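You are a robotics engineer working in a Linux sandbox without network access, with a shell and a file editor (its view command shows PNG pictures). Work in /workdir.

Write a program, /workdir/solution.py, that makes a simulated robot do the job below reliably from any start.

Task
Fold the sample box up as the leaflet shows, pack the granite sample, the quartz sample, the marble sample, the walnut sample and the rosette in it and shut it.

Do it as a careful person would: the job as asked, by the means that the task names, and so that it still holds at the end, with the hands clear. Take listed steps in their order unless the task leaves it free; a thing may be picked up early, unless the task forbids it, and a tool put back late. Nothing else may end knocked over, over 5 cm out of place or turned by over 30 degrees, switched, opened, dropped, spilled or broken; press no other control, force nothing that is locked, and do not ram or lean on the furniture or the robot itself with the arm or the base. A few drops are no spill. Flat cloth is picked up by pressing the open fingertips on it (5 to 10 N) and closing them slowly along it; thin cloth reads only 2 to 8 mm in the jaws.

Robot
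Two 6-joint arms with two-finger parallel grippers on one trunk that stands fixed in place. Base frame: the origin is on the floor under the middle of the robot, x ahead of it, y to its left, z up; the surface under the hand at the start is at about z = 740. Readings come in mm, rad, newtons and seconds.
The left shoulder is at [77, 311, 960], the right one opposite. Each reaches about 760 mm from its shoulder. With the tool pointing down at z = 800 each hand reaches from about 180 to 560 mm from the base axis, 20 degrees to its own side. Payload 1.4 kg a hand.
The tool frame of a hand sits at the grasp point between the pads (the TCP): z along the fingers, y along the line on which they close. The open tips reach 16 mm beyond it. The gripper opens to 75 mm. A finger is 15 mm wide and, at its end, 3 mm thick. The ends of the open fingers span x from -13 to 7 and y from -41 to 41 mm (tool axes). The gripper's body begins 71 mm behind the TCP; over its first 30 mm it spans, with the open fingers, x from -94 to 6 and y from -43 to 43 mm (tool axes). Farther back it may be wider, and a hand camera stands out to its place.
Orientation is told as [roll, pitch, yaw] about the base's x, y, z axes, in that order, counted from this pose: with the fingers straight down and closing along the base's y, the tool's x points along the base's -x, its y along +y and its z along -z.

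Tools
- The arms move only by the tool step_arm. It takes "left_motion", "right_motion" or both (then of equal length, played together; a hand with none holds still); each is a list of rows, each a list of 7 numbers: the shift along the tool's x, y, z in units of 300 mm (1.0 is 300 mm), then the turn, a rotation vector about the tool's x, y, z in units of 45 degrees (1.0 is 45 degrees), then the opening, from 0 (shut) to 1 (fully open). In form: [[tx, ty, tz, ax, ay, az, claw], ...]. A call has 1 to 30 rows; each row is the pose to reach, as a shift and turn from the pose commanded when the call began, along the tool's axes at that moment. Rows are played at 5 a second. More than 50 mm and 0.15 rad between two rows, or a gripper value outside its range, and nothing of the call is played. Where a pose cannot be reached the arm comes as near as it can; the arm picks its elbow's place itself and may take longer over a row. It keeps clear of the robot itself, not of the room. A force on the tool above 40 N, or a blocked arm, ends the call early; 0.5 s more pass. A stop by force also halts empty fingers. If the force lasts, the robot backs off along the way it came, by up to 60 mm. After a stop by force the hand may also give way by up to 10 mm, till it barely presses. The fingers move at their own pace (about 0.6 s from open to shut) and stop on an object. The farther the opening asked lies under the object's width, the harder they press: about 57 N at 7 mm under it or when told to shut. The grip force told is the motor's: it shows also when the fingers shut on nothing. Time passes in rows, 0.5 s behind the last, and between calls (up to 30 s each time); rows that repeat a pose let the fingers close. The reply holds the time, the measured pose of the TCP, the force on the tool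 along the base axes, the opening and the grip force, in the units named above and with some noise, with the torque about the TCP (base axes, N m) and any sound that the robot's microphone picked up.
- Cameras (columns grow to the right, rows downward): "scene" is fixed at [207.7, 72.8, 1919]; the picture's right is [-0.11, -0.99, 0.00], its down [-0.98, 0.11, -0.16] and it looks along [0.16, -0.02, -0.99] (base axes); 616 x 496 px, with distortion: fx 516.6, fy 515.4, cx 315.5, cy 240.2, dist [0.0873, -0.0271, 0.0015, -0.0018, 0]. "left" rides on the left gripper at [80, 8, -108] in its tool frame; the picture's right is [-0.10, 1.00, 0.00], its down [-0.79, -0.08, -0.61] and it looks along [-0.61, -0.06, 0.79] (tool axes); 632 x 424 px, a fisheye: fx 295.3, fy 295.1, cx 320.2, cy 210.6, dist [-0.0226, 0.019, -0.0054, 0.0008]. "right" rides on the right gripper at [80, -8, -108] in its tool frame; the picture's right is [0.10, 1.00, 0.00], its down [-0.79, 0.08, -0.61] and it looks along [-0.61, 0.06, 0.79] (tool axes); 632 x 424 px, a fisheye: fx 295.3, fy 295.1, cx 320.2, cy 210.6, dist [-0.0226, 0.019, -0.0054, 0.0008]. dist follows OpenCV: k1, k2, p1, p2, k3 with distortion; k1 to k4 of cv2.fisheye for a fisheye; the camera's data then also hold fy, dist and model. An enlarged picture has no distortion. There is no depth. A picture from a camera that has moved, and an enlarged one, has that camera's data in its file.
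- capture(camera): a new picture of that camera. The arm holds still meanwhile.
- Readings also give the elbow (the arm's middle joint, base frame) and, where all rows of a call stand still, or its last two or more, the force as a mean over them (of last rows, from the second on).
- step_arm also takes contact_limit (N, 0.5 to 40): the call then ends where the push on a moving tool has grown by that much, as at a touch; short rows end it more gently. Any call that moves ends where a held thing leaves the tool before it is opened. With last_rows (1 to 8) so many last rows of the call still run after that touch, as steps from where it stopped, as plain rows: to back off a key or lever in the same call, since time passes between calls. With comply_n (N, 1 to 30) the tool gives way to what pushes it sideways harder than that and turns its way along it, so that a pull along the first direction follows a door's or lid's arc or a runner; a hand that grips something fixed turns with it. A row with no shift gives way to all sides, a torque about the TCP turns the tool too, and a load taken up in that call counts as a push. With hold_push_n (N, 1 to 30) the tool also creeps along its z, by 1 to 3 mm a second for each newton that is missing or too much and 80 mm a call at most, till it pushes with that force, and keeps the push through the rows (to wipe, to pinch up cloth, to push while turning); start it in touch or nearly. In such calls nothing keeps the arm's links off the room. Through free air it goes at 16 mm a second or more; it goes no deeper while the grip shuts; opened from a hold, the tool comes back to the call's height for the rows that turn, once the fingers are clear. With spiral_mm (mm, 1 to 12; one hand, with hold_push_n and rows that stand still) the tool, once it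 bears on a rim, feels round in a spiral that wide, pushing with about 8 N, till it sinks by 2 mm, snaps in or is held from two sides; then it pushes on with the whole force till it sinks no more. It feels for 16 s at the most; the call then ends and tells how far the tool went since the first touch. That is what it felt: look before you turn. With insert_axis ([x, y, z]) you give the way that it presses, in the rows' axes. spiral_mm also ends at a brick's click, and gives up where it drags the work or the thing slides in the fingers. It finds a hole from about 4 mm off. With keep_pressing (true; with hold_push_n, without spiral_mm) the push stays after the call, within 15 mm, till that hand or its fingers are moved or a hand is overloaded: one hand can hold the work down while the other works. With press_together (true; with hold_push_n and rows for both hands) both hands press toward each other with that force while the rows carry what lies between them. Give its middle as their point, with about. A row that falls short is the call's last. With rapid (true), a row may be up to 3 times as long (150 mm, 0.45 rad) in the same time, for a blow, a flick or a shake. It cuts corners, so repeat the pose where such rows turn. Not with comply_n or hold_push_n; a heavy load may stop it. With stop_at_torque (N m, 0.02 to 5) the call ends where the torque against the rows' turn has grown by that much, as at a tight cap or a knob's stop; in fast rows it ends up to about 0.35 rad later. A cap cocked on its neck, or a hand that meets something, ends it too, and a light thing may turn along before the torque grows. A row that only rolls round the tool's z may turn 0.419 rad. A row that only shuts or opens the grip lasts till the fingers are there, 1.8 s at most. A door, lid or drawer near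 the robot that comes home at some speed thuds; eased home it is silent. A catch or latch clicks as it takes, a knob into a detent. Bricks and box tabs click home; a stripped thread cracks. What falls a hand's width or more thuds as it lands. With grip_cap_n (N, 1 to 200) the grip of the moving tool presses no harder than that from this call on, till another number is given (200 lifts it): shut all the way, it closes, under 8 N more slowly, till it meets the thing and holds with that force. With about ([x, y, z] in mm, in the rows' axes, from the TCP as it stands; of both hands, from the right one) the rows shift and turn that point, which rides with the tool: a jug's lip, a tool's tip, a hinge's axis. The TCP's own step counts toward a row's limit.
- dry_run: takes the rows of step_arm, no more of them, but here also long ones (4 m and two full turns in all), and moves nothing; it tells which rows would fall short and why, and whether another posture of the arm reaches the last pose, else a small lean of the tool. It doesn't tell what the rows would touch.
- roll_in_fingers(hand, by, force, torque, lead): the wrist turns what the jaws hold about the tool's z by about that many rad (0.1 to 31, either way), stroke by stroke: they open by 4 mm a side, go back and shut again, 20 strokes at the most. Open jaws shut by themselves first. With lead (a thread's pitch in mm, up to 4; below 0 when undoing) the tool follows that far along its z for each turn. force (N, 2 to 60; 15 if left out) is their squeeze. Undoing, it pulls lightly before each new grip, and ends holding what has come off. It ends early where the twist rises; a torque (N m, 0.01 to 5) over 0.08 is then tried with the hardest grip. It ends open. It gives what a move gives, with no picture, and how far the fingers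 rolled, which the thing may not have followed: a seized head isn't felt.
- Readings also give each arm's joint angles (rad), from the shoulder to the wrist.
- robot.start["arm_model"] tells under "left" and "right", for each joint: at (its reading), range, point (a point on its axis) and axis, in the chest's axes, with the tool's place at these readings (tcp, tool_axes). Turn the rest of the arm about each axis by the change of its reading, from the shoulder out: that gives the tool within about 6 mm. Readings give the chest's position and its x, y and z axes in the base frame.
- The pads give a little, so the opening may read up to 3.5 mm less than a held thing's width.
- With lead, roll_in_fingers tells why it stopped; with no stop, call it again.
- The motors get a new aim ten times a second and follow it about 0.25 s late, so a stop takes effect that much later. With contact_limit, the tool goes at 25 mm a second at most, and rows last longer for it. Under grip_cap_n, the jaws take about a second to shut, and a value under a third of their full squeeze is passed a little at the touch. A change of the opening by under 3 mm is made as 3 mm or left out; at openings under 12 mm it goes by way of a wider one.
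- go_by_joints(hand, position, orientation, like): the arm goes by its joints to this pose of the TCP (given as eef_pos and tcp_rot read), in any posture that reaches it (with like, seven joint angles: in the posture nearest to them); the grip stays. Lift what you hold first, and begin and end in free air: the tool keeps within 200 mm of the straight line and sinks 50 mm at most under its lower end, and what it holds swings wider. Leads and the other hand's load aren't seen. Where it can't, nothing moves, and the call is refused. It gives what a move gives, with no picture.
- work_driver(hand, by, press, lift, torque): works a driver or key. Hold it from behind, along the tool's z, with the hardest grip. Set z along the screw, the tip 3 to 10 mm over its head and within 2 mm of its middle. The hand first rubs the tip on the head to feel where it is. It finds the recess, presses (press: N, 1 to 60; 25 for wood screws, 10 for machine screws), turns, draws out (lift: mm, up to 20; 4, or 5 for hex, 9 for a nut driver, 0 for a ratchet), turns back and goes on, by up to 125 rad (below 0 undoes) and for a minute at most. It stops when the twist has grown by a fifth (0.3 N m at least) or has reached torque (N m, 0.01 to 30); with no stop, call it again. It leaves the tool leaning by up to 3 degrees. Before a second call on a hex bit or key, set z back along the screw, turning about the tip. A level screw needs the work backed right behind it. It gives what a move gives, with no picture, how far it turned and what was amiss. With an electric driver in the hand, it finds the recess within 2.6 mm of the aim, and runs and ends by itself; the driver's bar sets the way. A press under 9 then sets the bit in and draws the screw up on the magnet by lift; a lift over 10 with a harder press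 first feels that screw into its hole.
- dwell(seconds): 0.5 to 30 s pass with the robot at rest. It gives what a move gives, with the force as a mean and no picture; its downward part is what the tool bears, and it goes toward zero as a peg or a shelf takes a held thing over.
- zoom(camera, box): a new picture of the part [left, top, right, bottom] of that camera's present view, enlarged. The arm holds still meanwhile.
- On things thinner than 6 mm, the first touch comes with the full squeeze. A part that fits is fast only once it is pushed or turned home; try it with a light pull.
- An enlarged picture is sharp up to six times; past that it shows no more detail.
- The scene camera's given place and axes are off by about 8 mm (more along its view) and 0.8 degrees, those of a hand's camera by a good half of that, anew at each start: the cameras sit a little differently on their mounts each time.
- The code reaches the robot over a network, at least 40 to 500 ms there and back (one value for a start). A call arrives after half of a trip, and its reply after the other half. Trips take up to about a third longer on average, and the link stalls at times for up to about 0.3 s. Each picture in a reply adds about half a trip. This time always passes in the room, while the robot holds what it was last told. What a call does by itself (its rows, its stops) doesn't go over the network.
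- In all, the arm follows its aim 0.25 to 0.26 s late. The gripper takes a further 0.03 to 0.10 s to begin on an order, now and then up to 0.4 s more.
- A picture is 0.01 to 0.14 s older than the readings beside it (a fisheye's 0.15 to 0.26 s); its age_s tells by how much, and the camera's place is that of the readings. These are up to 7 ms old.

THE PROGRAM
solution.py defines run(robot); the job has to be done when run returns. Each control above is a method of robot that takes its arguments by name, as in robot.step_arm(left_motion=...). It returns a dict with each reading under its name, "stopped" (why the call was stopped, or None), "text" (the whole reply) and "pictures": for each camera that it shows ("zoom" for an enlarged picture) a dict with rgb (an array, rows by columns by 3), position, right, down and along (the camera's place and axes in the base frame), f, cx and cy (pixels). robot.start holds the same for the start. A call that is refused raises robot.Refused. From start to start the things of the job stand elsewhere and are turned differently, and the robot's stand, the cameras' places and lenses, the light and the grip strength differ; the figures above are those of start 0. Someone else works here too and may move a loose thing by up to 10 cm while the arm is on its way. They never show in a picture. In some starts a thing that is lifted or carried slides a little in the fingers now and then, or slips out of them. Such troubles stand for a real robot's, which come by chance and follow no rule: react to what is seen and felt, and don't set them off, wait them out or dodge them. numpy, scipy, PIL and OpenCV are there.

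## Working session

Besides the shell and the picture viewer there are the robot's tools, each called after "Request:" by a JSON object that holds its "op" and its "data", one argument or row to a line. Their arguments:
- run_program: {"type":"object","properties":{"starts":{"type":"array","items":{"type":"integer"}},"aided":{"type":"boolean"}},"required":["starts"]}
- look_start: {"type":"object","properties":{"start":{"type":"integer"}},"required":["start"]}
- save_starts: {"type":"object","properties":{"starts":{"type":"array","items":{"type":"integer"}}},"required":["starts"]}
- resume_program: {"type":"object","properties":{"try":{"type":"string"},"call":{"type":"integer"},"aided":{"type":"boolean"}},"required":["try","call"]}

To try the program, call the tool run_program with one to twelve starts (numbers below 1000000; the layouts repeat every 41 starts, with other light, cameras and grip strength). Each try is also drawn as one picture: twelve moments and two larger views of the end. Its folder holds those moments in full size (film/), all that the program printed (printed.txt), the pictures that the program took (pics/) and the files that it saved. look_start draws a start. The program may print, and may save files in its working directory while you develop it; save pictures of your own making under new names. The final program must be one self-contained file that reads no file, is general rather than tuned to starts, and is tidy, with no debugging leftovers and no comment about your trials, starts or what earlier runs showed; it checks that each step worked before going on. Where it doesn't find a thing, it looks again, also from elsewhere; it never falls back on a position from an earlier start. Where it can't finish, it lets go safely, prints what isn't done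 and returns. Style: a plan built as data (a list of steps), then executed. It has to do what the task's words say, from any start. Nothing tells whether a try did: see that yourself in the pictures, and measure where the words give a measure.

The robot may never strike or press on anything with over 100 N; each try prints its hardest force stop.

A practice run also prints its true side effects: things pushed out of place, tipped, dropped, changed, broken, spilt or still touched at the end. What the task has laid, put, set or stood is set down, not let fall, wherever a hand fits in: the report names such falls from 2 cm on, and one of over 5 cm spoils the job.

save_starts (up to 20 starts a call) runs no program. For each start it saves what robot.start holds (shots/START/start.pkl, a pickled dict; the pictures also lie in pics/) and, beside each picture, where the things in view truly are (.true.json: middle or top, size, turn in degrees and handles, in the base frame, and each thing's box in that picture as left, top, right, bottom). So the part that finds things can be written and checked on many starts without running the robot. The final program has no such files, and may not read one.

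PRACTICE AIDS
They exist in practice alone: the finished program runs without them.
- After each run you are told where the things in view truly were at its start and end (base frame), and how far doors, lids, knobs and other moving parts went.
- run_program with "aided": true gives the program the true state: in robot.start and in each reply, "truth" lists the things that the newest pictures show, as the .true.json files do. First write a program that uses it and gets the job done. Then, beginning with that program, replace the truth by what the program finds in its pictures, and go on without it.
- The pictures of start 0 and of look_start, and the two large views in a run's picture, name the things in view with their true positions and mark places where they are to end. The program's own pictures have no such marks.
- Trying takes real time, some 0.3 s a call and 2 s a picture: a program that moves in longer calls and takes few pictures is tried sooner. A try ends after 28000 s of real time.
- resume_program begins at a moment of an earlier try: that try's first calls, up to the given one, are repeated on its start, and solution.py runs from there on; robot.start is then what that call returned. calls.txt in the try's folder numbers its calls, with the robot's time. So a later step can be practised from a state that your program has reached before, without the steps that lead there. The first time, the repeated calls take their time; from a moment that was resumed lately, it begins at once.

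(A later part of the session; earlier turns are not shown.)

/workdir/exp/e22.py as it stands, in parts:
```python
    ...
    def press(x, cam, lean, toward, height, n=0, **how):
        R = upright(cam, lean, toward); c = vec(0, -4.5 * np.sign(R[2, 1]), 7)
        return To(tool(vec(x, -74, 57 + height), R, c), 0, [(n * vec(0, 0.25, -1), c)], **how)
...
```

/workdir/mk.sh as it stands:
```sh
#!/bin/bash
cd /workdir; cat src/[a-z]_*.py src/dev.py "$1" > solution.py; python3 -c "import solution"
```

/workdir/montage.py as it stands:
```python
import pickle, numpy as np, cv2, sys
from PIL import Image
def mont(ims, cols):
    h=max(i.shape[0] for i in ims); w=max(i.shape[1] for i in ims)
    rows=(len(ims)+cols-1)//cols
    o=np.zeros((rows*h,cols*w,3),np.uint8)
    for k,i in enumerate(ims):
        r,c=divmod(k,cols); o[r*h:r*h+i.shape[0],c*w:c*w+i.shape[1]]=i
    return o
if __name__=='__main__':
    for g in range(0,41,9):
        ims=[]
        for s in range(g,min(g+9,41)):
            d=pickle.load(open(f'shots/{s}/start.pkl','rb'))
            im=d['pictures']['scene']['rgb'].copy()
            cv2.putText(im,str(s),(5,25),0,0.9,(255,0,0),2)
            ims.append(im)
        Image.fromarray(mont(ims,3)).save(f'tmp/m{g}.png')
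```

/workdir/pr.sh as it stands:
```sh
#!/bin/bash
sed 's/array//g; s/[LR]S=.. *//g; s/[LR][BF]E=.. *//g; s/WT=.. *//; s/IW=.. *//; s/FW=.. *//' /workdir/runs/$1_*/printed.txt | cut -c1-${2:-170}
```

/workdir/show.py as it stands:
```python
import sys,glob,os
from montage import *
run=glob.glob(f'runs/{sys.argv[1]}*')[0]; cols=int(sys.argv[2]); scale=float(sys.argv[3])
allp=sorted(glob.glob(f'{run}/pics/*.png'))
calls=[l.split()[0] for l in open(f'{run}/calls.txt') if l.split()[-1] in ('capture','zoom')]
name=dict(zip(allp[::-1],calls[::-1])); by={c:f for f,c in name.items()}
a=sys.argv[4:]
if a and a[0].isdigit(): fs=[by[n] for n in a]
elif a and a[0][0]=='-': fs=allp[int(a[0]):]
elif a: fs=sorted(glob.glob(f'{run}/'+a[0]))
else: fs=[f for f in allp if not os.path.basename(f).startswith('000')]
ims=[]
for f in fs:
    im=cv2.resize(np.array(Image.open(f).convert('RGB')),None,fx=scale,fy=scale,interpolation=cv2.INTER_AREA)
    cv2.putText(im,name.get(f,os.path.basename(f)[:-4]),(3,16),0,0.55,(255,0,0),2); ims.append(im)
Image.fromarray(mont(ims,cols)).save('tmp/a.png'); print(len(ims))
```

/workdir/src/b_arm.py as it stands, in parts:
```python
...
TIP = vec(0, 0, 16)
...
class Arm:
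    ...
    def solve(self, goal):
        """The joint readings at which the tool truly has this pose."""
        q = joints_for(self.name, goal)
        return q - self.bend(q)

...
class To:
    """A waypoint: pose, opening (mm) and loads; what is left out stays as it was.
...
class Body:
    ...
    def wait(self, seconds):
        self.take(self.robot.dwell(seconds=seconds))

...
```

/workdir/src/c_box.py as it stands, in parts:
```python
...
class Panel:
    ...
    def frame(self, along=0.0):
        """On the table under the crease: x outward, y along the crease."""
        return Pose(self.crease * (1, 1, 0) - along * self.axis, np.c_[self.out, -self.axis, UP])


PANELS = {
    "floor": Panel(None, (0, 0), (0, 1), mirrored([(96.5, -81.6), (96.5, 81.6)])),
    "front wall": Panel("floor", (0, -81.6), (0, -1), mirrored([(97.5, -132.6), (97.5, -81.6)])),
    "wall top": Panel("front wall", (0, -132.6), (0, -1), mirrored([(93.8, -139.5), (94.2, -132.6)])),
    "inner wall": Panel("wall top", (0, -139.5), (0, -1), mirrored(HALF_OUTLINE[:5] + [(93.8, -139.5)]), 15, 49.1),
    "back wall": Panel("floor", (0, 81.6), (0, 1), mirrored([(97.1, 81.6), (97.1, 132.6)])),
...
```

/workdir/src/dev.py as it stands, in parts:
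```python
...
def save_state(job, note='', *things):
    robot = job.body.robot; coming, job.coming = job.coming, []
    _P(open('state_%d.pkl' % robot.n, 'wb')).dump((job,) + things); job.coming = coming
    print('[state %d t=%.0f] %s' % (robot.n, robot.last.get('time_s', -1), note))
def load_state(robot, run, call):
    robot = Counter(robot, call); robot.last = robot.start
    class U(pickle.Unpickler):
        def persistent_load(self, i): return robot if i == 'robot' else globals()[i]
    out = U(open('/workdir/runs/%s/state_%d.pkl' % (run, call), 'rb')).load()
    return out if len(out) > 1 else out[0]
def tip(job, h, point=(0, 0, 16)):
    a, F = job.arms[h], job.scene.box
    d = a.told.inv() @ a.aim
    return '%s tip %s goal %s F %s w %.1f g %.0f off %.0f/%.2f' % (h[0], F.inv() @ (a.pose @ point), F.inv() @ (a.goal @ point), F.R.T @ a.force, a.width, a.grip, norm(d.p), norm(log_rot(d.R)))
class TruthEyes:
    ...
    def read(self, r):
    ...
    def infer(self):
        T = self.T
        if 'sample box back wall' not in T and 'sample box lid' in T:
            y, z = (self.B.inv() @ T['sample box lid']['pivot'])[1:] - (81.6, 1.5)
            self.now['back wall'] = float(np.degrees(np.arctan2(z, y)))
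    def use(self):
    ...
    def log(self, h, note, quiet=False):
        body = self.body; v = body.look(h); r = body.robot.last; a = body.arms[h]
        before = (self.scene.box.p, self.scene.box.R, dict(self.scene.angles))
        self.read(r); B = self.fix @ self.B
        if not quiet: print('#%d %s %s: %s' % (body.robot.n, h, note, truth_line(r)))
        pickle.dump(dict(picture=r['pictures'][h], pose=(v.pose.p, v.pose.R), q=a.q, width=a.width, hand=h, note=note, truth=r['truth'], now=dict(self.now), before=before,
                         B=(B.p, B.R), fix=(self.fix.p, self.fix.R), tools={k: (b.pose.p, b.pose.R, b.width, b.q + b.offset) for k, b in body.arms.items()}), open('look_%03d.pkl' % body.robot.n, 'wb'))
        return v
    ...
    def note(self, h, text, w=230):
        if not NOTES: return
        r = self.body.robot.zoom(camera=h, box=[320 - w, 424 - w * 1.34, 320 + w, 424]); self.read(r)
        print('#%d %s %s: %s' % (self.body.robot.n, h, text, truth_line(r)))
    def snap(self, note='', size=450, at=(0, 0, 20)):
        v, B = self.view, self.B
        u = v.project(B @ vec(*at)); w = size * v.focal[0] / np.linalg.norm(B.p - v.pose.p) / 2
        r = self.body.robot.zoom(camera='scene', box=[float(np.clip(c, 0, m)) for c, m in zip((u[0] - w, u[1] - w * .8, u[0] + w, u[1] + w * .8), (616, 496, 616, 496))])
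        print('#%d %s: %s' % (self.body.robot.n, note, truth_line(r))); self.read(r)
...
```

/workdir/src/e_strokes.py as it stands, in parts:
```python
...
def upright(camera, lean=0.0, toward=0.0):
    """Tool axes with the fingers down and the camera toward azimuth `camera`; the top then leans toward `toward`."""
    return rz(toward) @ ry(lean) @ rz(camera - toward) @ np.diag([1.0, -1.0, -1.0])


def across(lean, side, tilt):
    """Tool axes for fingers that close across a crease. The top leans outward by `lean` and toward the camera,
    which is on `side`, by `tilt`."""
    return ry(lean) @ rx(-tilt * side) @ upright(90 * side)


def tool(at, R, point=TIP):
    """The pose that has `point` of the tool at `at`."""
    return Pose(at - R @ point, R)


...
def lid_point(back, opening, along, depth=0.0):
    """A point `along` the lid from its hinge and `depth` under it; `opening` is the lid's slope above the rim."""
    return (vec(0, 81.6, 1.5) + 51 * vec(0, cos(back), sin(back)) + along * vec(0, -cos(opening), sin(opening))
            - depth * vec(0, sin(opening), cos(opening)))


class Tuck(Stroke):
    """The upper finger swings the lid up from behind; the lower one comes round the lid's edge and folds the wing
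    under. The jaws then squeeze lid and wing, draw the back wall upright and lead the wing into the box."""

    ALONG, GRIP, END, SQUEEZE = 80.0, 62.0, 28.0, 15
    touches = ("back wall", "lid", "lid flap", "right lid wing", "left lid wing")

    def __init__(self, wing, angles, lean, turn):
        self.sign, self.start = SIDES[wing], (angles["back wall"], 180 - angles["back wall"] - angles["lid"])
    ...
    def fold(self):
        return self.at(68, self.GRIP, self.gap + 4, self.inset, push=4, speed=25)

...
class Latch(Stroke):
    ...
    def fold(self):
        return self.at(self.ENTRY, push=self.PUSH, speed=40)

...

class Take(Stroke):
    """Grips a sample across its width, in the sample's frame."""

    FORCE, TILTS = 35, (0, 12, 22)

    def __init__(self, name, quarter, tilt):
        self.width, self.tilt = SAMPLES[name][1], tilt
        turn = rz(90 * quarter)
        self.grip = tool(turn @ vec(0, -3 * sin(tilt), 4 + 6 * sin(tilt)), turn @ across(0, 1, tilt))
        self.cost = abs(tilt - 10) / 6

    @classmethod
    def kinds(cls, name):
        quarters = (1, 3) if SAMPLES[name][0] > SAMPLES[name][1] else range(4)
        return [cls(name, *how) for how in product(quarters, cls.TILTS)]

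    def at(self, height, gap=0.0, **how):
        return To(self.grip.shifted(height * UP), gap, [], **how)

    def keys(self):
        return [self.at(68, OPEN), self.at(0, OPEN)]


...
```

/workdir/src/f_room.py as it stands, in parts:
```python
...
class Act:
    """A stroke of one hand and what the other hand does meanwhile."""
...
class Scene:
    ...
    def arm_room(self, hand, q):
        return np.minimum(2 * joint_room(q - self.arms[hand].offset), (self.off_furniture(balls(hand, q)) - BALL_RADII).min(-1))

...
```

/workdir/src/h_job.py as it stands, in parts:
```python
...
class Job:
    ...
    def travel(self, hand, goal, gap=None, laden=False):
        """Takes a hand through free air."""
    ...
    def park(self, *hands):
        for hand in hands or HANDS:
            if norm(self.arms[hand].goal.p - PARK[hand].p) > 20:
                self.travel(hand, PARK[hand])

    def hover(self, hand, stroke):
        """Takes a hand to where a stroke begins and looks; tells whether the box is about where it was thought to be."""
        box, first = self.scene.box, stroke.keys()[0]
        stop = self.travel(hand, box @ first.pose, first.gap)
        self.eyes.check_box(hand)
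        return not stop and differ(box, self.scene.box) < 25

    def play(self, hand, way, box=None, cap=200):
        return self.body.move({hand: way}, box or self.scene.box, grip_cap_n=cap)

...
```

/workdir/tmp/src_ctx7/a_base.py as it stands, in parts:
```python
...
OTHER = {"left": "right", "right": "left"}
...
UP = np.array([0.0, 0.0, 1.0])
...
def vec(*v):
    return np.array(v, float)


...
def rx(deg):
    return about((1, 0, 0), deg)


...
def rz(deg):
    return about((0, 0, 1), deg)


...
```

View /workdir/tmp/a.png

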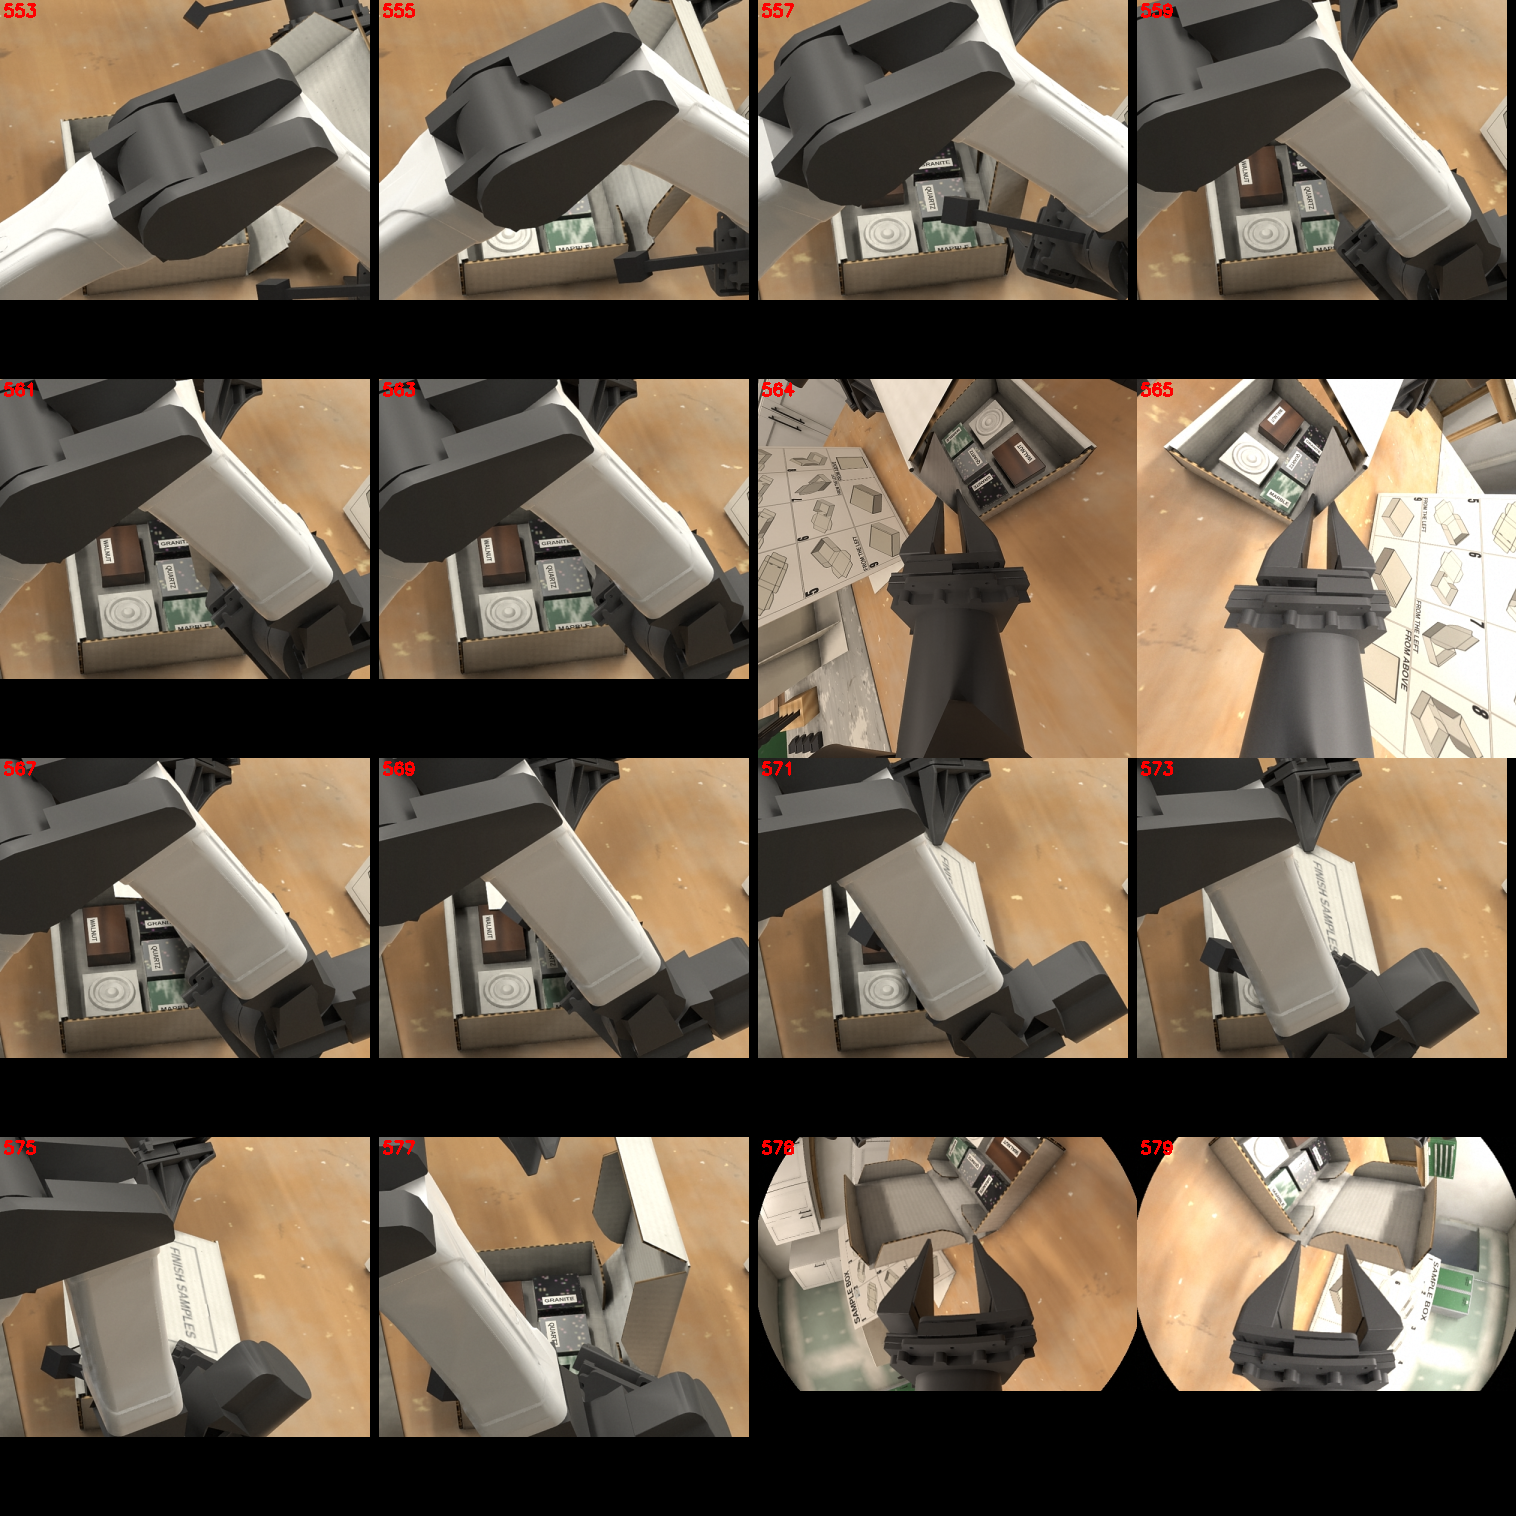

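```bash
cd /workdir
cp src/e_strokes.py tmp/e_strokes_tuck.py && python3 - <<'E'
s=open('src/e_strokes.py').read()
a=s.index('class Tuck(Stroke):'); b=s.index('class Take(Stroke):')
new='''SHUT_FINGERS = np.array([(x, y, -z) for z in np.arange(0, 36.0) for x in (6, -6 - z) for y in (-3 - z / 5.6, 3 + z / 5.6)])


class Swing(Stroke):
    """Shut fingers reach behind one edge of the lid and swing it over; the back wall comes upright first."""

    INSET, AJAR, IN = 20.0, 25.0, 7.0
    touches = ("back wall", "lid", "lid flap", "right lid wing", "left lid wing")
    beside = [slice(3, 5)]

    def __init__(self, angles, end, lean, turn, camera):
        self.end, self.lean, self.turn, self.camera = end, lean, turn, camera
        self.back, self.start = angles["back wall"], max(180 - angles["back wall"] - angles["lid"], self.AJAR)
        self.cost = abs(lean - 45) / 4 + abs(turn) / 8

    @classmethod
    def kinds(cls, angles):
        return [cls(angles, *how) for how in product((1, -1), (35, 45, 55), (-30, -15, 0, 15), (-90, -135, 180))]

    def at(self, opening, clear=0.0, away=(0, 0, 0), press=0.0, speed=80, **how):
        toward = 90 - self.end * (90 - self.turn)
        R = upright(toward + self.end * self.camera, np.interp(opening, (40, 100), (30, self.lean)), toward)
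        normal, fingers = rx(-opening) @ UP, SHUT_FINGERS @ R.T
        sunk = (fingers @ normal)[fingers[:, 0] * self.end < self.INSET + 1.5].min()
        back = min(self.back + 0.9 * (self.start - opening), 90)
        place = lid_point(back, opening, np.interp(opening, (80, 135), (80, 55)), sunk - 1.5 - clear)
        return To(tool(place + (vec(92.4 - self.INSET, 0, 0) + away) * (self.end, 1, 1), R), 0, [(-press * normal, TIP)], speed, **how)

    def land(self):
        return [self.at(self.start, 12, (35, 0, 0), speed=150), self.at(self.start, 12)]

    def swing(self):
        return [self.at(a, press=np.interp(a, (30, 130), (2, 0))) for a in np.linspace(self.start, self.AJAR, 10)]

    def lower(self):
        return [self.at(a, press=3, speed=25) for a in (20, 16, 12, self.IN)] + [To(rows=2)]

    def leave(self):
        return [self.at(self.IN, 10), self.at(self.IN, 60, (45, 0, 0))]

    def keys(self):
        return [self.at(self.start, 12, (55, -15, 45)), self.land()[-1], self.at(min(self.start, 80)), self.at(self.AJAR), self.at(0, press=10)]


class Poke(Stroke):
    """Shut fingertips push the flap in over the front wall."""

    touches = ("lid", "lid flap")

    def __init__(self, along, side, lean, tilt):
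        self.along, self.R = along, rz(-90) @ across(lean, side, tilt)
        self.cost = abs(along) / 15 + abs(lean - 22) / 4 + abs(tilt) / 6

    @classmethod
    def kinds(cls):
        return [cls(*how) for how in product((-35, 0, 35), (1, -1), (14, 22, 32), (-15, 0, 15, 30))]

    def at(self, y, z=64.0, push=0.0, speed=40, **how):
        return To(tool(vec(self.along, y - 3, z), self.R), 0, [(vec(0, push, 0), TIP)], speed, **how)

    def leave(self):
        return [self.at(-90), self.at(-105, 110, speed=150)]

    def keys(self):
        return [self.at(-125, 125), self.at(-110), self.at(-62)]


'''
open('src/e_strokes.py','w').write(s[:a]+new+s[b:])
E
cat > exp/e42.py <<'E'
class Tuck: pass
def run(robot):
    job = load_state(robot, '077_start39', 579)
    sc = job.scene
    print(sc.angles)
    S, P = Swing.kinds(sc.angles), Poke.kinds()
    cast = sc.cast(Act(sc.angles, S, P), sc.box)
    h, o, s, p = cast.hand, OTHER[cast.hand], S[cast.picks[0]], P[cast.picks[1]]
    print(vars(cast), vars(s), vars(p))
    def N(text):
        job.eyes.snap(text, 330, (0, 0, 60)); job.eyes.infer(); a = job.eyes.now
        print('      BW %.0f op %.0f' % (a['back wall'], 180 - a['back wall'] - a['lid']), tip(job, h), '|', tip(job, o)[:60])
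    job.park(o); job.hover(h, s)
    job.play(h, s.land() + s.swing() + [To(rows=2)]); N('ajar')
    sc.angles.update({'back wall': 90, 'lid': 65})
    job.travel(o, sc.box @ p.keys()[0].pose, 0); job.eyes.log(o, 'poke hover')
    save_state(job, 'ajar', h, s, p)
    job.play(o, [p.at(-110, speed=100), To(rows=2)]); N('front')
    job.play(o, [p.at(-64, push=1.8), To(rows=2)]); N('poked'); job.eyes.note(o, 'poked')
    for w in s.lower()[:-1]:
        job.play(h, [w, To(rows=2)]); N('lower')
    job.play(o, p.leave()); N('poker off')
    save_state(job, 'in', h, s, p)
    for f in (4, 8, 14):
        job.play(h, [s.at(0, press=f, speed=30), To(rows=4)]); N('press %d %s' % (f, job.body.heard[-20:]))
    job.eyes.log(o, 'pressed')
    job.play(h, s.leave()); N('left'); job.body.wait(5); N('later')
    job.eyes.log('left', 'after'); job.eyes.log('right', 'after'); job.eyes.use()
    save_state(job, 'end')
E
./mk.sh exp/e42.py
```

```text
(no output)
```

Request:
{"op": "resume_program", "data": {
  "try": "077_start39",
  "call": 579,
  "aided": true
}}

```text
start 39: the program ran to its end; ended at 1291 s after 35 calls; force stops 0; side effects: none; picture: runs/078_start39/film.png
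truly, at the start (base frame, mm): sample box middle [420.0, -113.0, 741.0], turned -165.0 degrees; granite sample middle [377.0, 186.0, 750.0], turned 70.0 degrees; sample box inside top [420.0, -114.0, 743.0], turned -165.0 degrees; quartz sample middle [477.0, 130.0, 750.0], turned -102.0 degrees; marble sample middle [259.0, 308.0, 750.0], turned 135.0 degrees; walnut sample middle [607.0, 226.0, 749.0], turned -94.0 degrees; rosette middle [506.0, 245.0, 750.0], turned -142.0 degrees; sample box right front ear middle [275.0, -39.0, 741.0], turned to -0.0 degrees (shut 90.0, open 0.0); sample box inner wall middle [378.0, 47.0, 741.0], turned to -0.0 degrees (shut 90.0, open 0.0); sample box right side middle [301.0, -143.0, 741.0], turned to 0.0 degrees (shut 90.0, open 0.0); sample box front wall middle [393.0, -9.0, 741.0], turned to -0.0 degrees (shut 90.0, open 0.0); sample box wall top middle [386.0, 19.0, 741.0], turned to -0.0 degrees (shut 90.0, open 0.0); sample box left front ear middle [511.0, 22.0, 741.0], turned to -0.0 degrees (shut 90.0, open 0.0); sample box right back ear middle [328.0, -246.0, 741.0], turned to 0.0 degrees (shut 90.0, open 0.0); sample box back wall middle [447.0, -216.0, 741.0], turned to -0.0 degrees (shut 90.0, open 0.0); sample box left side middle [538.0, -82.0, 741.0], turned to 0.0 degrees (shut 90.0, open 0.0)
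truly, at the end (base frame, mm): sample box middle [346.0, -23.0, 741.0], turned -99.0 degrees; granite sample middle [390.0, 27.0, 753.0], turned -10.0 degrees; sample box inside top [348.0, -23.0, 743.0], turned -99.0 degrees; quartz sample middle [379.0, -33.0, 753.0], turned -100.0 degrees; marble sample middle [370.0, -87.0, 753.0], turned -10.0 degrees; walnut sample middle [328.0, 23.0, 752.0], turned -100.0 degrees; rosette middle [312.0, -60.0, 753.0], turned -100.0 degrees; sample box right lid wing middle [396.0, -123.0, 857.0], turned to 94.3 degrees (shut 90.0, open 0.0); sample box wall top middle [269.0, -11.0, 793.0], turned to 81.3 degrees (shut 90.0, open 0.0); sample box front wall middle [266.0, -10.0, 767.0], turned to 89.5 degrees (shut 90.0, open 0.0); sample box inner wall middle [273.0, -11.0, 768.0], turned to 97.8 degrees (shut 90.0, open 0.0); sample box right side middle [331.0, -119.0, 767.0], turned to 88.7 degrees (shut 90.0, open 0.0); sample box lid flap middle [388.0, -30.0, 934.0], turned to 71.2 degrees (shut 90.0, open 0.0); sample box right front ear middle [258.0, -77.0, 768.0], turned to 89.6 degrees (shut 90.0, open 0.0); sample box right back ear middle [414.0, -104.0, 768.0], turned to 87.2 degrees (shut 90.0, open 0.0); sample box lid middle [430.0, -37.0, 859.0], turned to 45.8 degrees (shut 90.0, open 0.0)
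truly, parts that move: sample box right front ear turns from 90 (shut) to 0 (open) degrees: -0 at the start, -0 to 89.6 on the way, 89.6 at the end; sample box inner wall turns from 90 (shut) to 0 (open) degrees: -0 at the start, -0 to 97.8 on the way, 97.8 at the end; sample box right side turns from 90 (shut) to 0 (open) degrees: 0 at the start, 0 to 88.8 on the way, 88.7 at the end; sample box front wall turns from 90 (shut) to 0 (open) degrees: -0 at the start, -0 to 89.5 on the way, 89.5 at the end; sample box wall top turns from 90 (shut) to 0 (open) degrees: -0 at the start, -0 to 81.3 on the way, 81.3 at the end; sample box left front ear turns from 90 (shut) to 0 (open) degrees: -0 at the start, -0 to 89.6 on the way, 89.6 at the end; sample box right back ear turns from 90 (shut) to 0 (open) degrees: 0 at the start, 0 to 90.1 on the way, 87.2 at the end; sample box back wall turns from 90 (shut) to 0 (open) degrees: -0 at the start, -0 to 90.5 on the way, 90.5 at the end
4 RW=94 WT=81 IW=98 FW=90 RS=89 LID=73 RBE=90 LW=96
      BW 90 op 18 r tip [72.8  7.6 76.1] goal [72.4  4.2 73.1] F [1.5 2.3 7.4] w 0.0 g 39 off 18/0.05 | l tip [-37.8 -70.   66.9] goal [-35.1 -67.   64. ] F [-2.  -
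#599 lower: box [346, -23, 741] y261 t0 FLAP=94 RW=94 WT=81 IW=98 FW=90 RS=89 LID=73 RBE=90 LW=96
      BW 90 op 18 r tip [72.7  7.6 75.6] goal [72.4  2.6 65.8] F [ 2.7  3.6 12.3] w 0.0 g 38 off 23/0.05 | l tip [-37.8 -69.9  67. ] goal [-35.1 -67.   64. ] F [-1.5 -
#601 poker off: box [346, -23, 741] y261 t0 RW=94 RS=89 FLAP=94 LID=73 WT=81 RBE=90 FW=90 RFE=90 IW=98
      BW 90 op 17 r tip [72.7  7.6 75.6] goal [72.4  2.6 65.8] F [ 2.4  3.4 10.3] w 0.0 g 38 off 23/0.05 | l tip [ -33.1 -107.1  117.6] goal [ -35.1 -108.   110. ] F [
[state 601 t=-1] in
#603 press 4 click, click: box [346, -23, 741] y261 t0 RW=94 RS=89 FLAP=92 LID=75 WT=81 RBE=90 FW=90 RFE=90 IW=98
      BW 88 op 17 r tip [73.1  9.1 74.2] goal [72.4  1.6 55.5] F [ 5.   2.3 17.1] w 0.0 g 38 off 34/0.07 | l tip [ -33.3 -107.   117.4] goal [ -35.1 -108.   110. ] F [
#605 press 8 click, click: box [346, -23, 741] y261 t0 RW=94 RS=89 FLAP=88 LID=78 WT=81 RBE=89 FW=90 IW=98 RFE=90
      BW 86 op 16 r tip [73.4 11.3 73.4] goal [72.4  1.6 55.5] F [ 5.1  2.4 19.2] w 0.0 g 39 off 44/0.12 | l tip [ -33.2 -107.   117.5] goal [ -35.1 -108.   110. ] F [
#607 press 14 click, click: box [346, -23, 741] y261 t0 RW=94 RS=89 FLAP=88 LID=78 WT=81 RBE=89 FW=89 IW=98 RFE=90
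      BW 86 op 16 r tip [73.9 10.6 72.1] goal [72.4  1.6 55.5] F [ 4.6  2.2 25.6] w 0.0 g 39 off 60/0.17 | l tip [ -33.1 -107.   117.5] goal [ -35.1 -108.   110. ] F [
#608 left pressed: box [346, -23, 741] y261 t0 RW=94 RS=89 FLAP=88 LID=78 WT=81 RBE=89 FW=89 IW=98 RFE=90
#610 left: box [346, -23, 741] y261 t0 RW=94 WT=81 FW=90 IW=98 RS=89 FLAP=71 RFE=90 RBE=87 LID=46
      BW 60 op 74 r tip [117.6  10.2 126.3] goal [117.4   9.9 125.4] F [-1.4  0.8 -1. ] w 0.0 g 39 off 2/0.01 | l tip [ -33.  -107.1  117.6] goal [ -35.1 -108.   110. ] F [
#612 later: box [346, -23, 741] y261 t0 RW=94 WT=81 FW=90 IW=98 RS=89 FLAP=71 RFE=90 RBE=87 LID=46
      BW 60 op 74 r tip [117.3  10.6 126.3] goal [117.4   9.9 125.4] F [ 0.  -0.4 -1.4] w 0.0 g 39 off 2/0.01 | l tip [ -32.8 -107.1  117.8] goal [ -35.1 -108.   110. ] F [
#613 left after: box [346, -23, 741] y261 t0 RW=94 WT=81 FW=90 IW=98 RS=89 FLAP=71 RFE=90 RBE=87 LID=46
#614 right after: box [346, -23, 741] y261 t0 RW=94 WT=81 FW=90 IW=98 RS=89 FLAP=71 RFE=90 RBE=87 LID=46
[state 614 t=-1] end
```

```bash
cd /workdir; head -22 runs/078_start39/printed.txt | sed 's/[LR]S=.. *//g; s/[LR][BF]E=.. *//g; s/WT=.. *//; s/IW=.. *//; s/FW=.. *//' | cut -c1-260; python3 show.py 078 4 0.6 -17
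```

```text
{'floor': 0.0, 'front wall': 89.5, 'wall top': 81.3, 'inner wall': 97.8, 'back wall': 54.44873757964903, 'lid': 28.0, 'lid flap': 70.3, 'right side': 88.8, 'right front ear': 89.6, 'right back ear': 86.7, 'right lid wing': 94.4, 'left side': 88.8, 'left front 
{'score': np.float64(-65.25070617901497), 'room': np.float64(-29.959039512348312), 'hand': 'right', 'picks': [np.int64(21), np.int64(12)]} {'end': 1, 'lean': 45, 'turn': 15, 'camera': -90, 'back': 54.44873757964903, 'start': 97.55126242035098, 'cost': 1.875} {
       [-0.1,  1. ,  0.2],
       [ 0.3,  0.2, -0.9]]), 'cost': 6.833333333333334}
#584 ajar: box [343, -26, 741] y263 t0 RW=94 LID=65 FLAP=70 BW=90 
      BW 90 op 24 r tip [74.8  9.4 87.6] goal [72.4 11.2 90.9] F [0.8 2.4 1.8] w 0.0 g 39 off 5/0.02 | l tip [-487.  -157.1  208.9] goal [-486.1 -161.9  203.9] F [
#586 left poke hover: box [343, -26, 741] y263 t0 RW=94 FLAP=70 LID=65 
[state 586 t=-1] ajar
  <587 step_arm of 6 rows: None | left hand out of reach, approached as far as the arm can: row 4 (row 4: the arm would meet>
#588 front: box [343, -26, 741] y263 t0 RW=94 FLAP=70 LID=66 
      BW 91 op 24 r tip [74.7  9.4 87.4] goal [72.4 11.2 90.9] F [-0.   2.   2.2] w 0.0 g 38 off 5/0.02 | l tip [ -34.  -112.4   71.8] goal [ -35.1 -113.    64. ] F [
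#590 poked: box [346, -24, 741] y261 t0 FLAP=95 RW=94 LID=65 LW=96
      BW 91 op 24 r tip [73.  10.8 88. ] goal [72.4 11.2 90.9] F [1.5 1.9 2. ] w 0.0 g 38 off 7/0.03 | l tip [-38.2 -70.1  67.1] goal [-35.1 -67.   64. ] F [-2.5 -
#591 left poked: box [346, -24, 741] y261 t0 FLAP=95 RW=94 LID=65 
#593 lower: box [346, -24, 741] y261 t0 FLAP=95 RW=94 LID=66 LW=96
      BW 91 op 23 r tip [73.  10.3 85.6] goal [72.4  8.  84.2] F [0.8 2.3 5.5] w 0.0 g 39 off 17/0.05 | l tip [-37.9 -70.6  66.9] goal [-35.1 -67.   64. ] F [-3.5 -
#595 lower: box [346, -23, 741] y261 t0 FLAP=94 RW=94 LID=73 LW=96
      BW 90 op 18 r tip [72.8  7.7 76.7] goal [72.4  5.9 78.7] F [0.3 2.  3. ] w 0.0 g 38 off 14/0.05 | l tip [-37.8 -70.2  66.8] goal [-35.1 -67.   64. ] F [-1.8 -
#597 lower: box [346, -23, 741] y261 t0 FLAP=94 RW=94 LID=73 LW=96
      BW 90 op 18 r tip [72.8  7.6 76.1] goal [72.4  4.2 73.1] F [1.5 2.3 7.4] w 0.0 g 39 off 18/0.05 | l tip [-37.8 -70.   66.9] goal [-35.1 -67.   64. ] F [-2.  -
#599 lower: box [346, -23, 741] y261 t0 FLAP=94 RW=94 LID=73 LW=96
      BW 90 op 18 r tip [72.7  7.6 75.6] goal [72.4  2.6 65.8] F [ 2.7  3.6 12.3] w 0.0 g 38 off 23/0.05 | l tip [-37.8 -69.9  67. ] goal [-35.1 -67.   64. ] F [-1.5 -
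17
```

View /workdir/tmp/a.png

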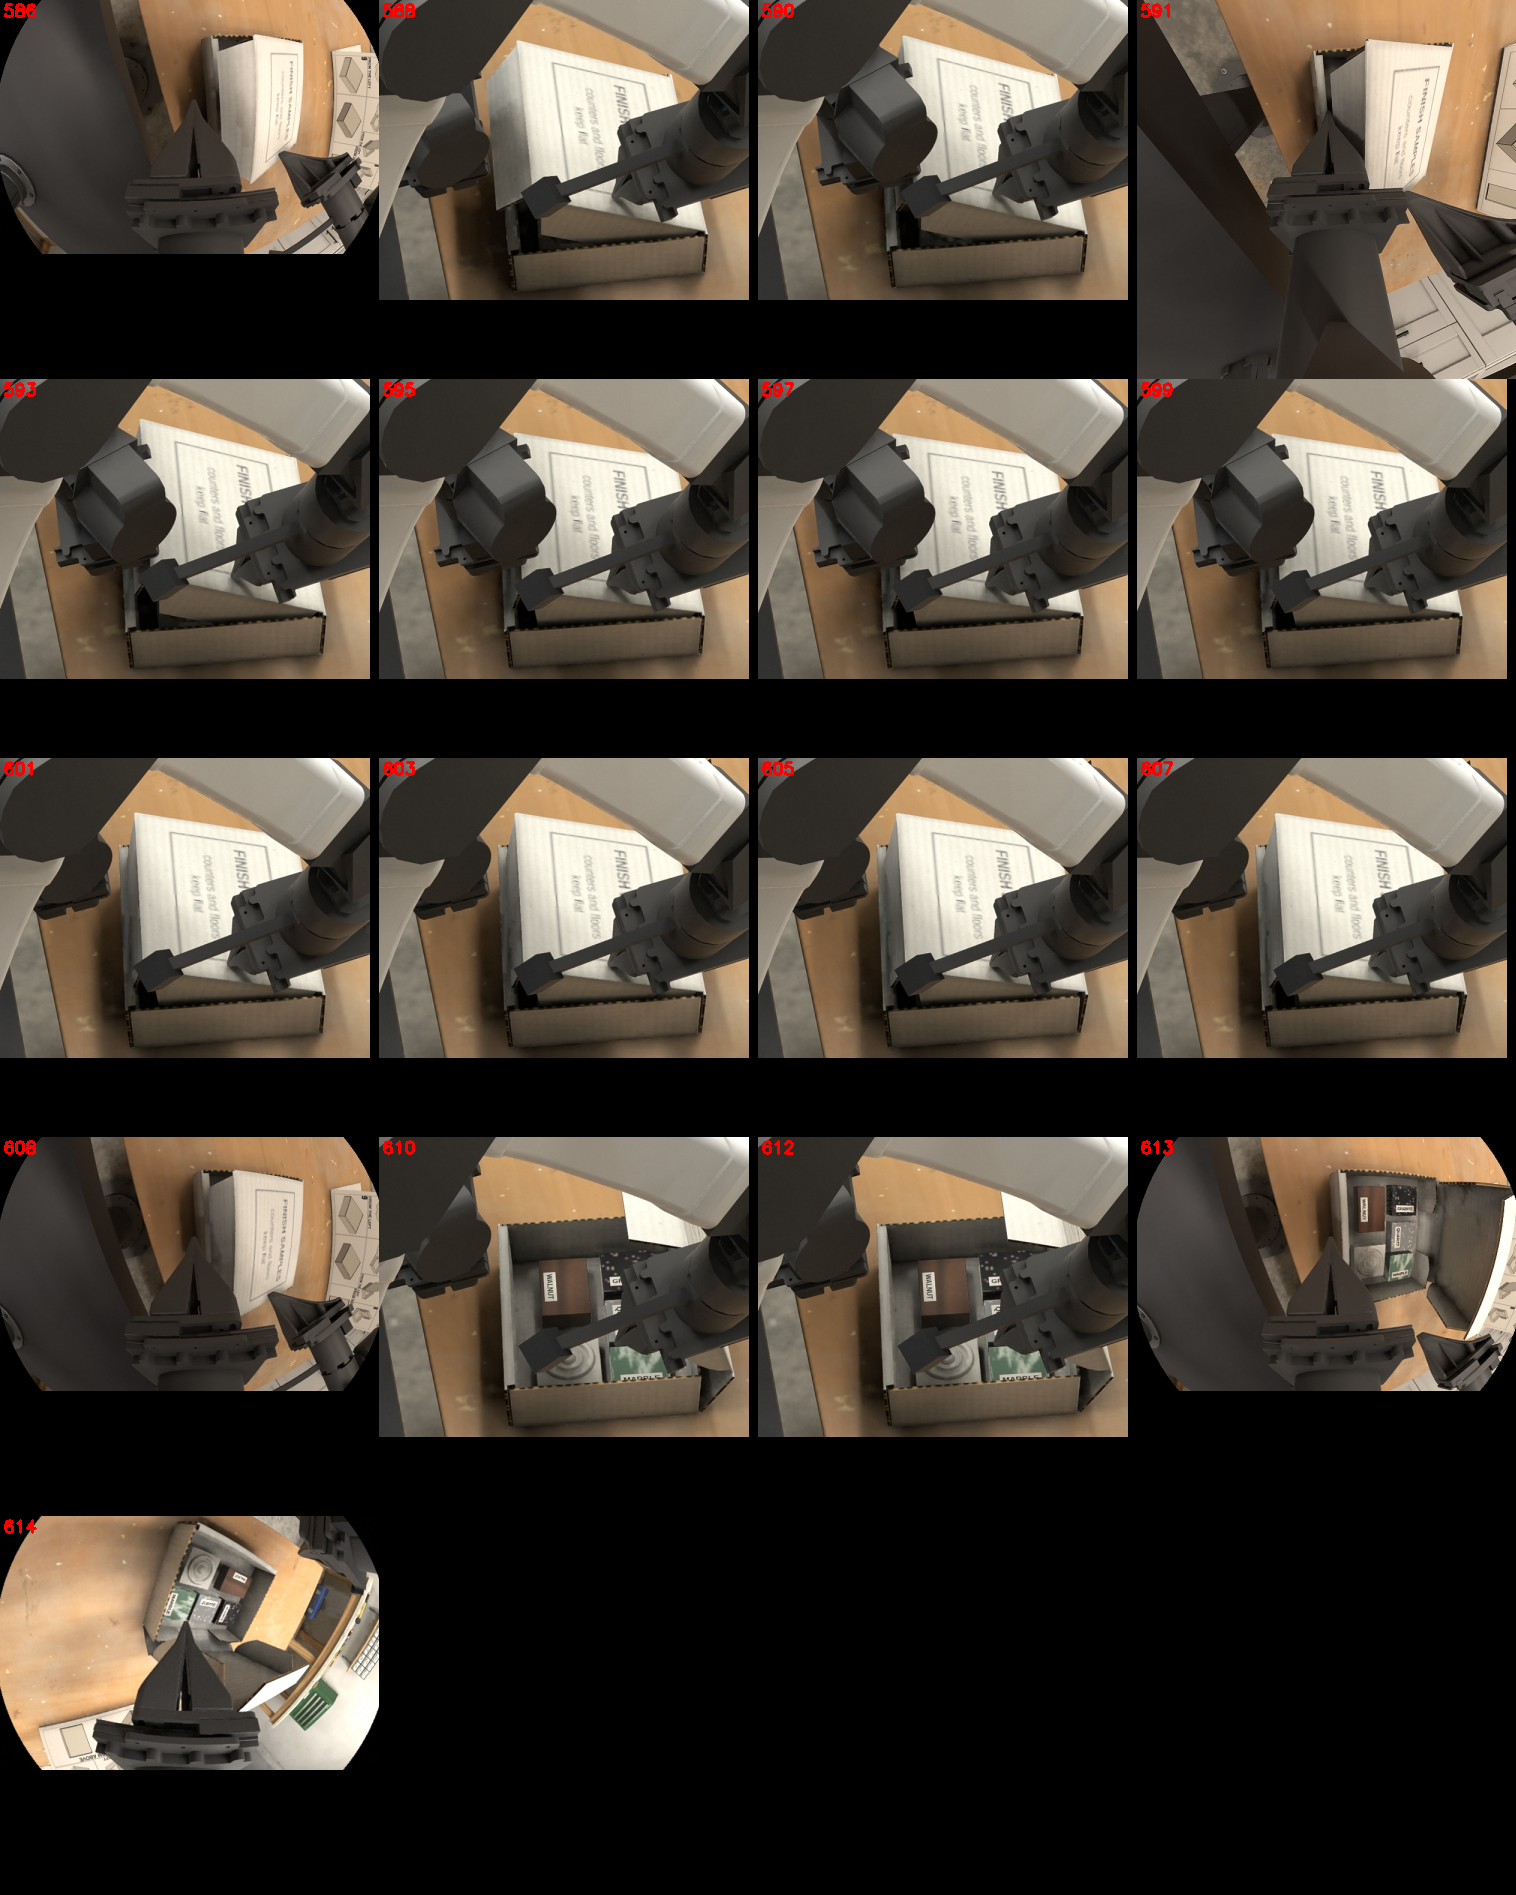

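```bash
cd /workdir
cat > exp/e43.py <<'E'
def run(robot):
    job = load_state(robot, '078_start39', 614)
    sc = job.scene; job.body.heard = ''
    job.park('left')
    F = sc.box @ fold(sc.angles)['lid'] @ PANELS['lid flap'].frame()
    def at(side, tilt, inset, gap, z=0.0, shut=False, push=0.0, **how):
        return To(tool(vec(-inset, 0, z), across(110, side, tilt), vec(0, side * gap / 2, 16)), 0 if shut else gap, [(vec(-push, 0, 0), TIP)], **how)
    side, tilt = max(product((1, -1), (-15, 0, 15)), key=lambda k: min(sc.arm_room('right', job.arms['right'].solve(F @ at(*k, i, 34).pose)) for i in (-50, 24)))
    h = 'right'
    def N(text):
        job.eyes.snap(text, 330, (0, 0, 60)); job.eyes.infer(); a = job.eyes.now
        print('      BW %.0f op %.0f' % (a['back wall'], 180 - a['back wall'] - a['lid']), tip(job, 'right')[:62], '|', tip(job, 'left')[:60], job.body.heard)
    job.travel(h, F @ at(side, tilt, -50, 40, -5).pose, 40)
    job.play(h, [at(side, tilt, -2, 38, -4, speed=60), at(side, tilt, 25, 30, -1, push=2, speed=30), To(rows=2)], F); N('V')
    job.play(h, [To(gap=0), at(side, tilt, 27, 12, 0, True, 2, rows=6)], F, 25); job.body.wait(4); N('squeezed'); job.eyes.note(h, 'sq'); print(job.arms[h].width)
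    job.play(h, [at(side, tilt, 22, 40, -3, rows=4), at(side, tilt, -45, 40, -5, speed=60)], F); job.body.wait(1); N('released')
    job.eyes.log(h, 'flap'); job.eyes.use()
    save_state(job, 'flap')
    s, p, o = Swing(sc.angles, 1, 45, 15, -90), Poke(-35, -1, 14, 15), 'left'
    cast = sc.cast(Act(sc.angles, Swing.kinds(sc.angles), Poke.kinds()), sc.box)
    h, o, s, p = cast.hand, OTHER[cast.hand], Swing.kinds(sc.angles)[cast.picks[0]], Poke.kinds()[cast.picks[1]]
    job.hover(h, s)
    job.play(h, s.land() + s.swing() + [To(rows=2)]); N('ajar')
    sc.angles.update({'back wall': 90, 'lid': 65})
    job.travel(o, sc.box @ p.keys()[0].pose, 0)
    save_state(job, 'ajar', h, s, p)
    job.play(o, [p.at(-95, speed=100), p.at(-60, push=0.8), To(rows=2)]); N('poked')
    for w in s.lower()[1:-1]:
        job.play(h, [w, To(rows=2)]); N('lower')
    job.play(o, p.leave()); N('poker off')
    save_state(job, 'in', h, s, p)
    for f in (4, 8, 14):
        job.play(h, [s.at(0, press=f, speed=30), To(rows=4)]); N('press %d' % f)
    job.eyes.log(o, 'pressed')
    save_state(job, 'pressed', h, s, p)
    job.play(h, s.leave()); N('left'); job.body.wait(5); N('later')
    job.eyes.log('left', 'after'); job.eyes.log('right', 'after'); job.eyes.use()
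    save_state(job, 'end')
E
./mk.sh exp/e43.py
```

```text
(no output)
```

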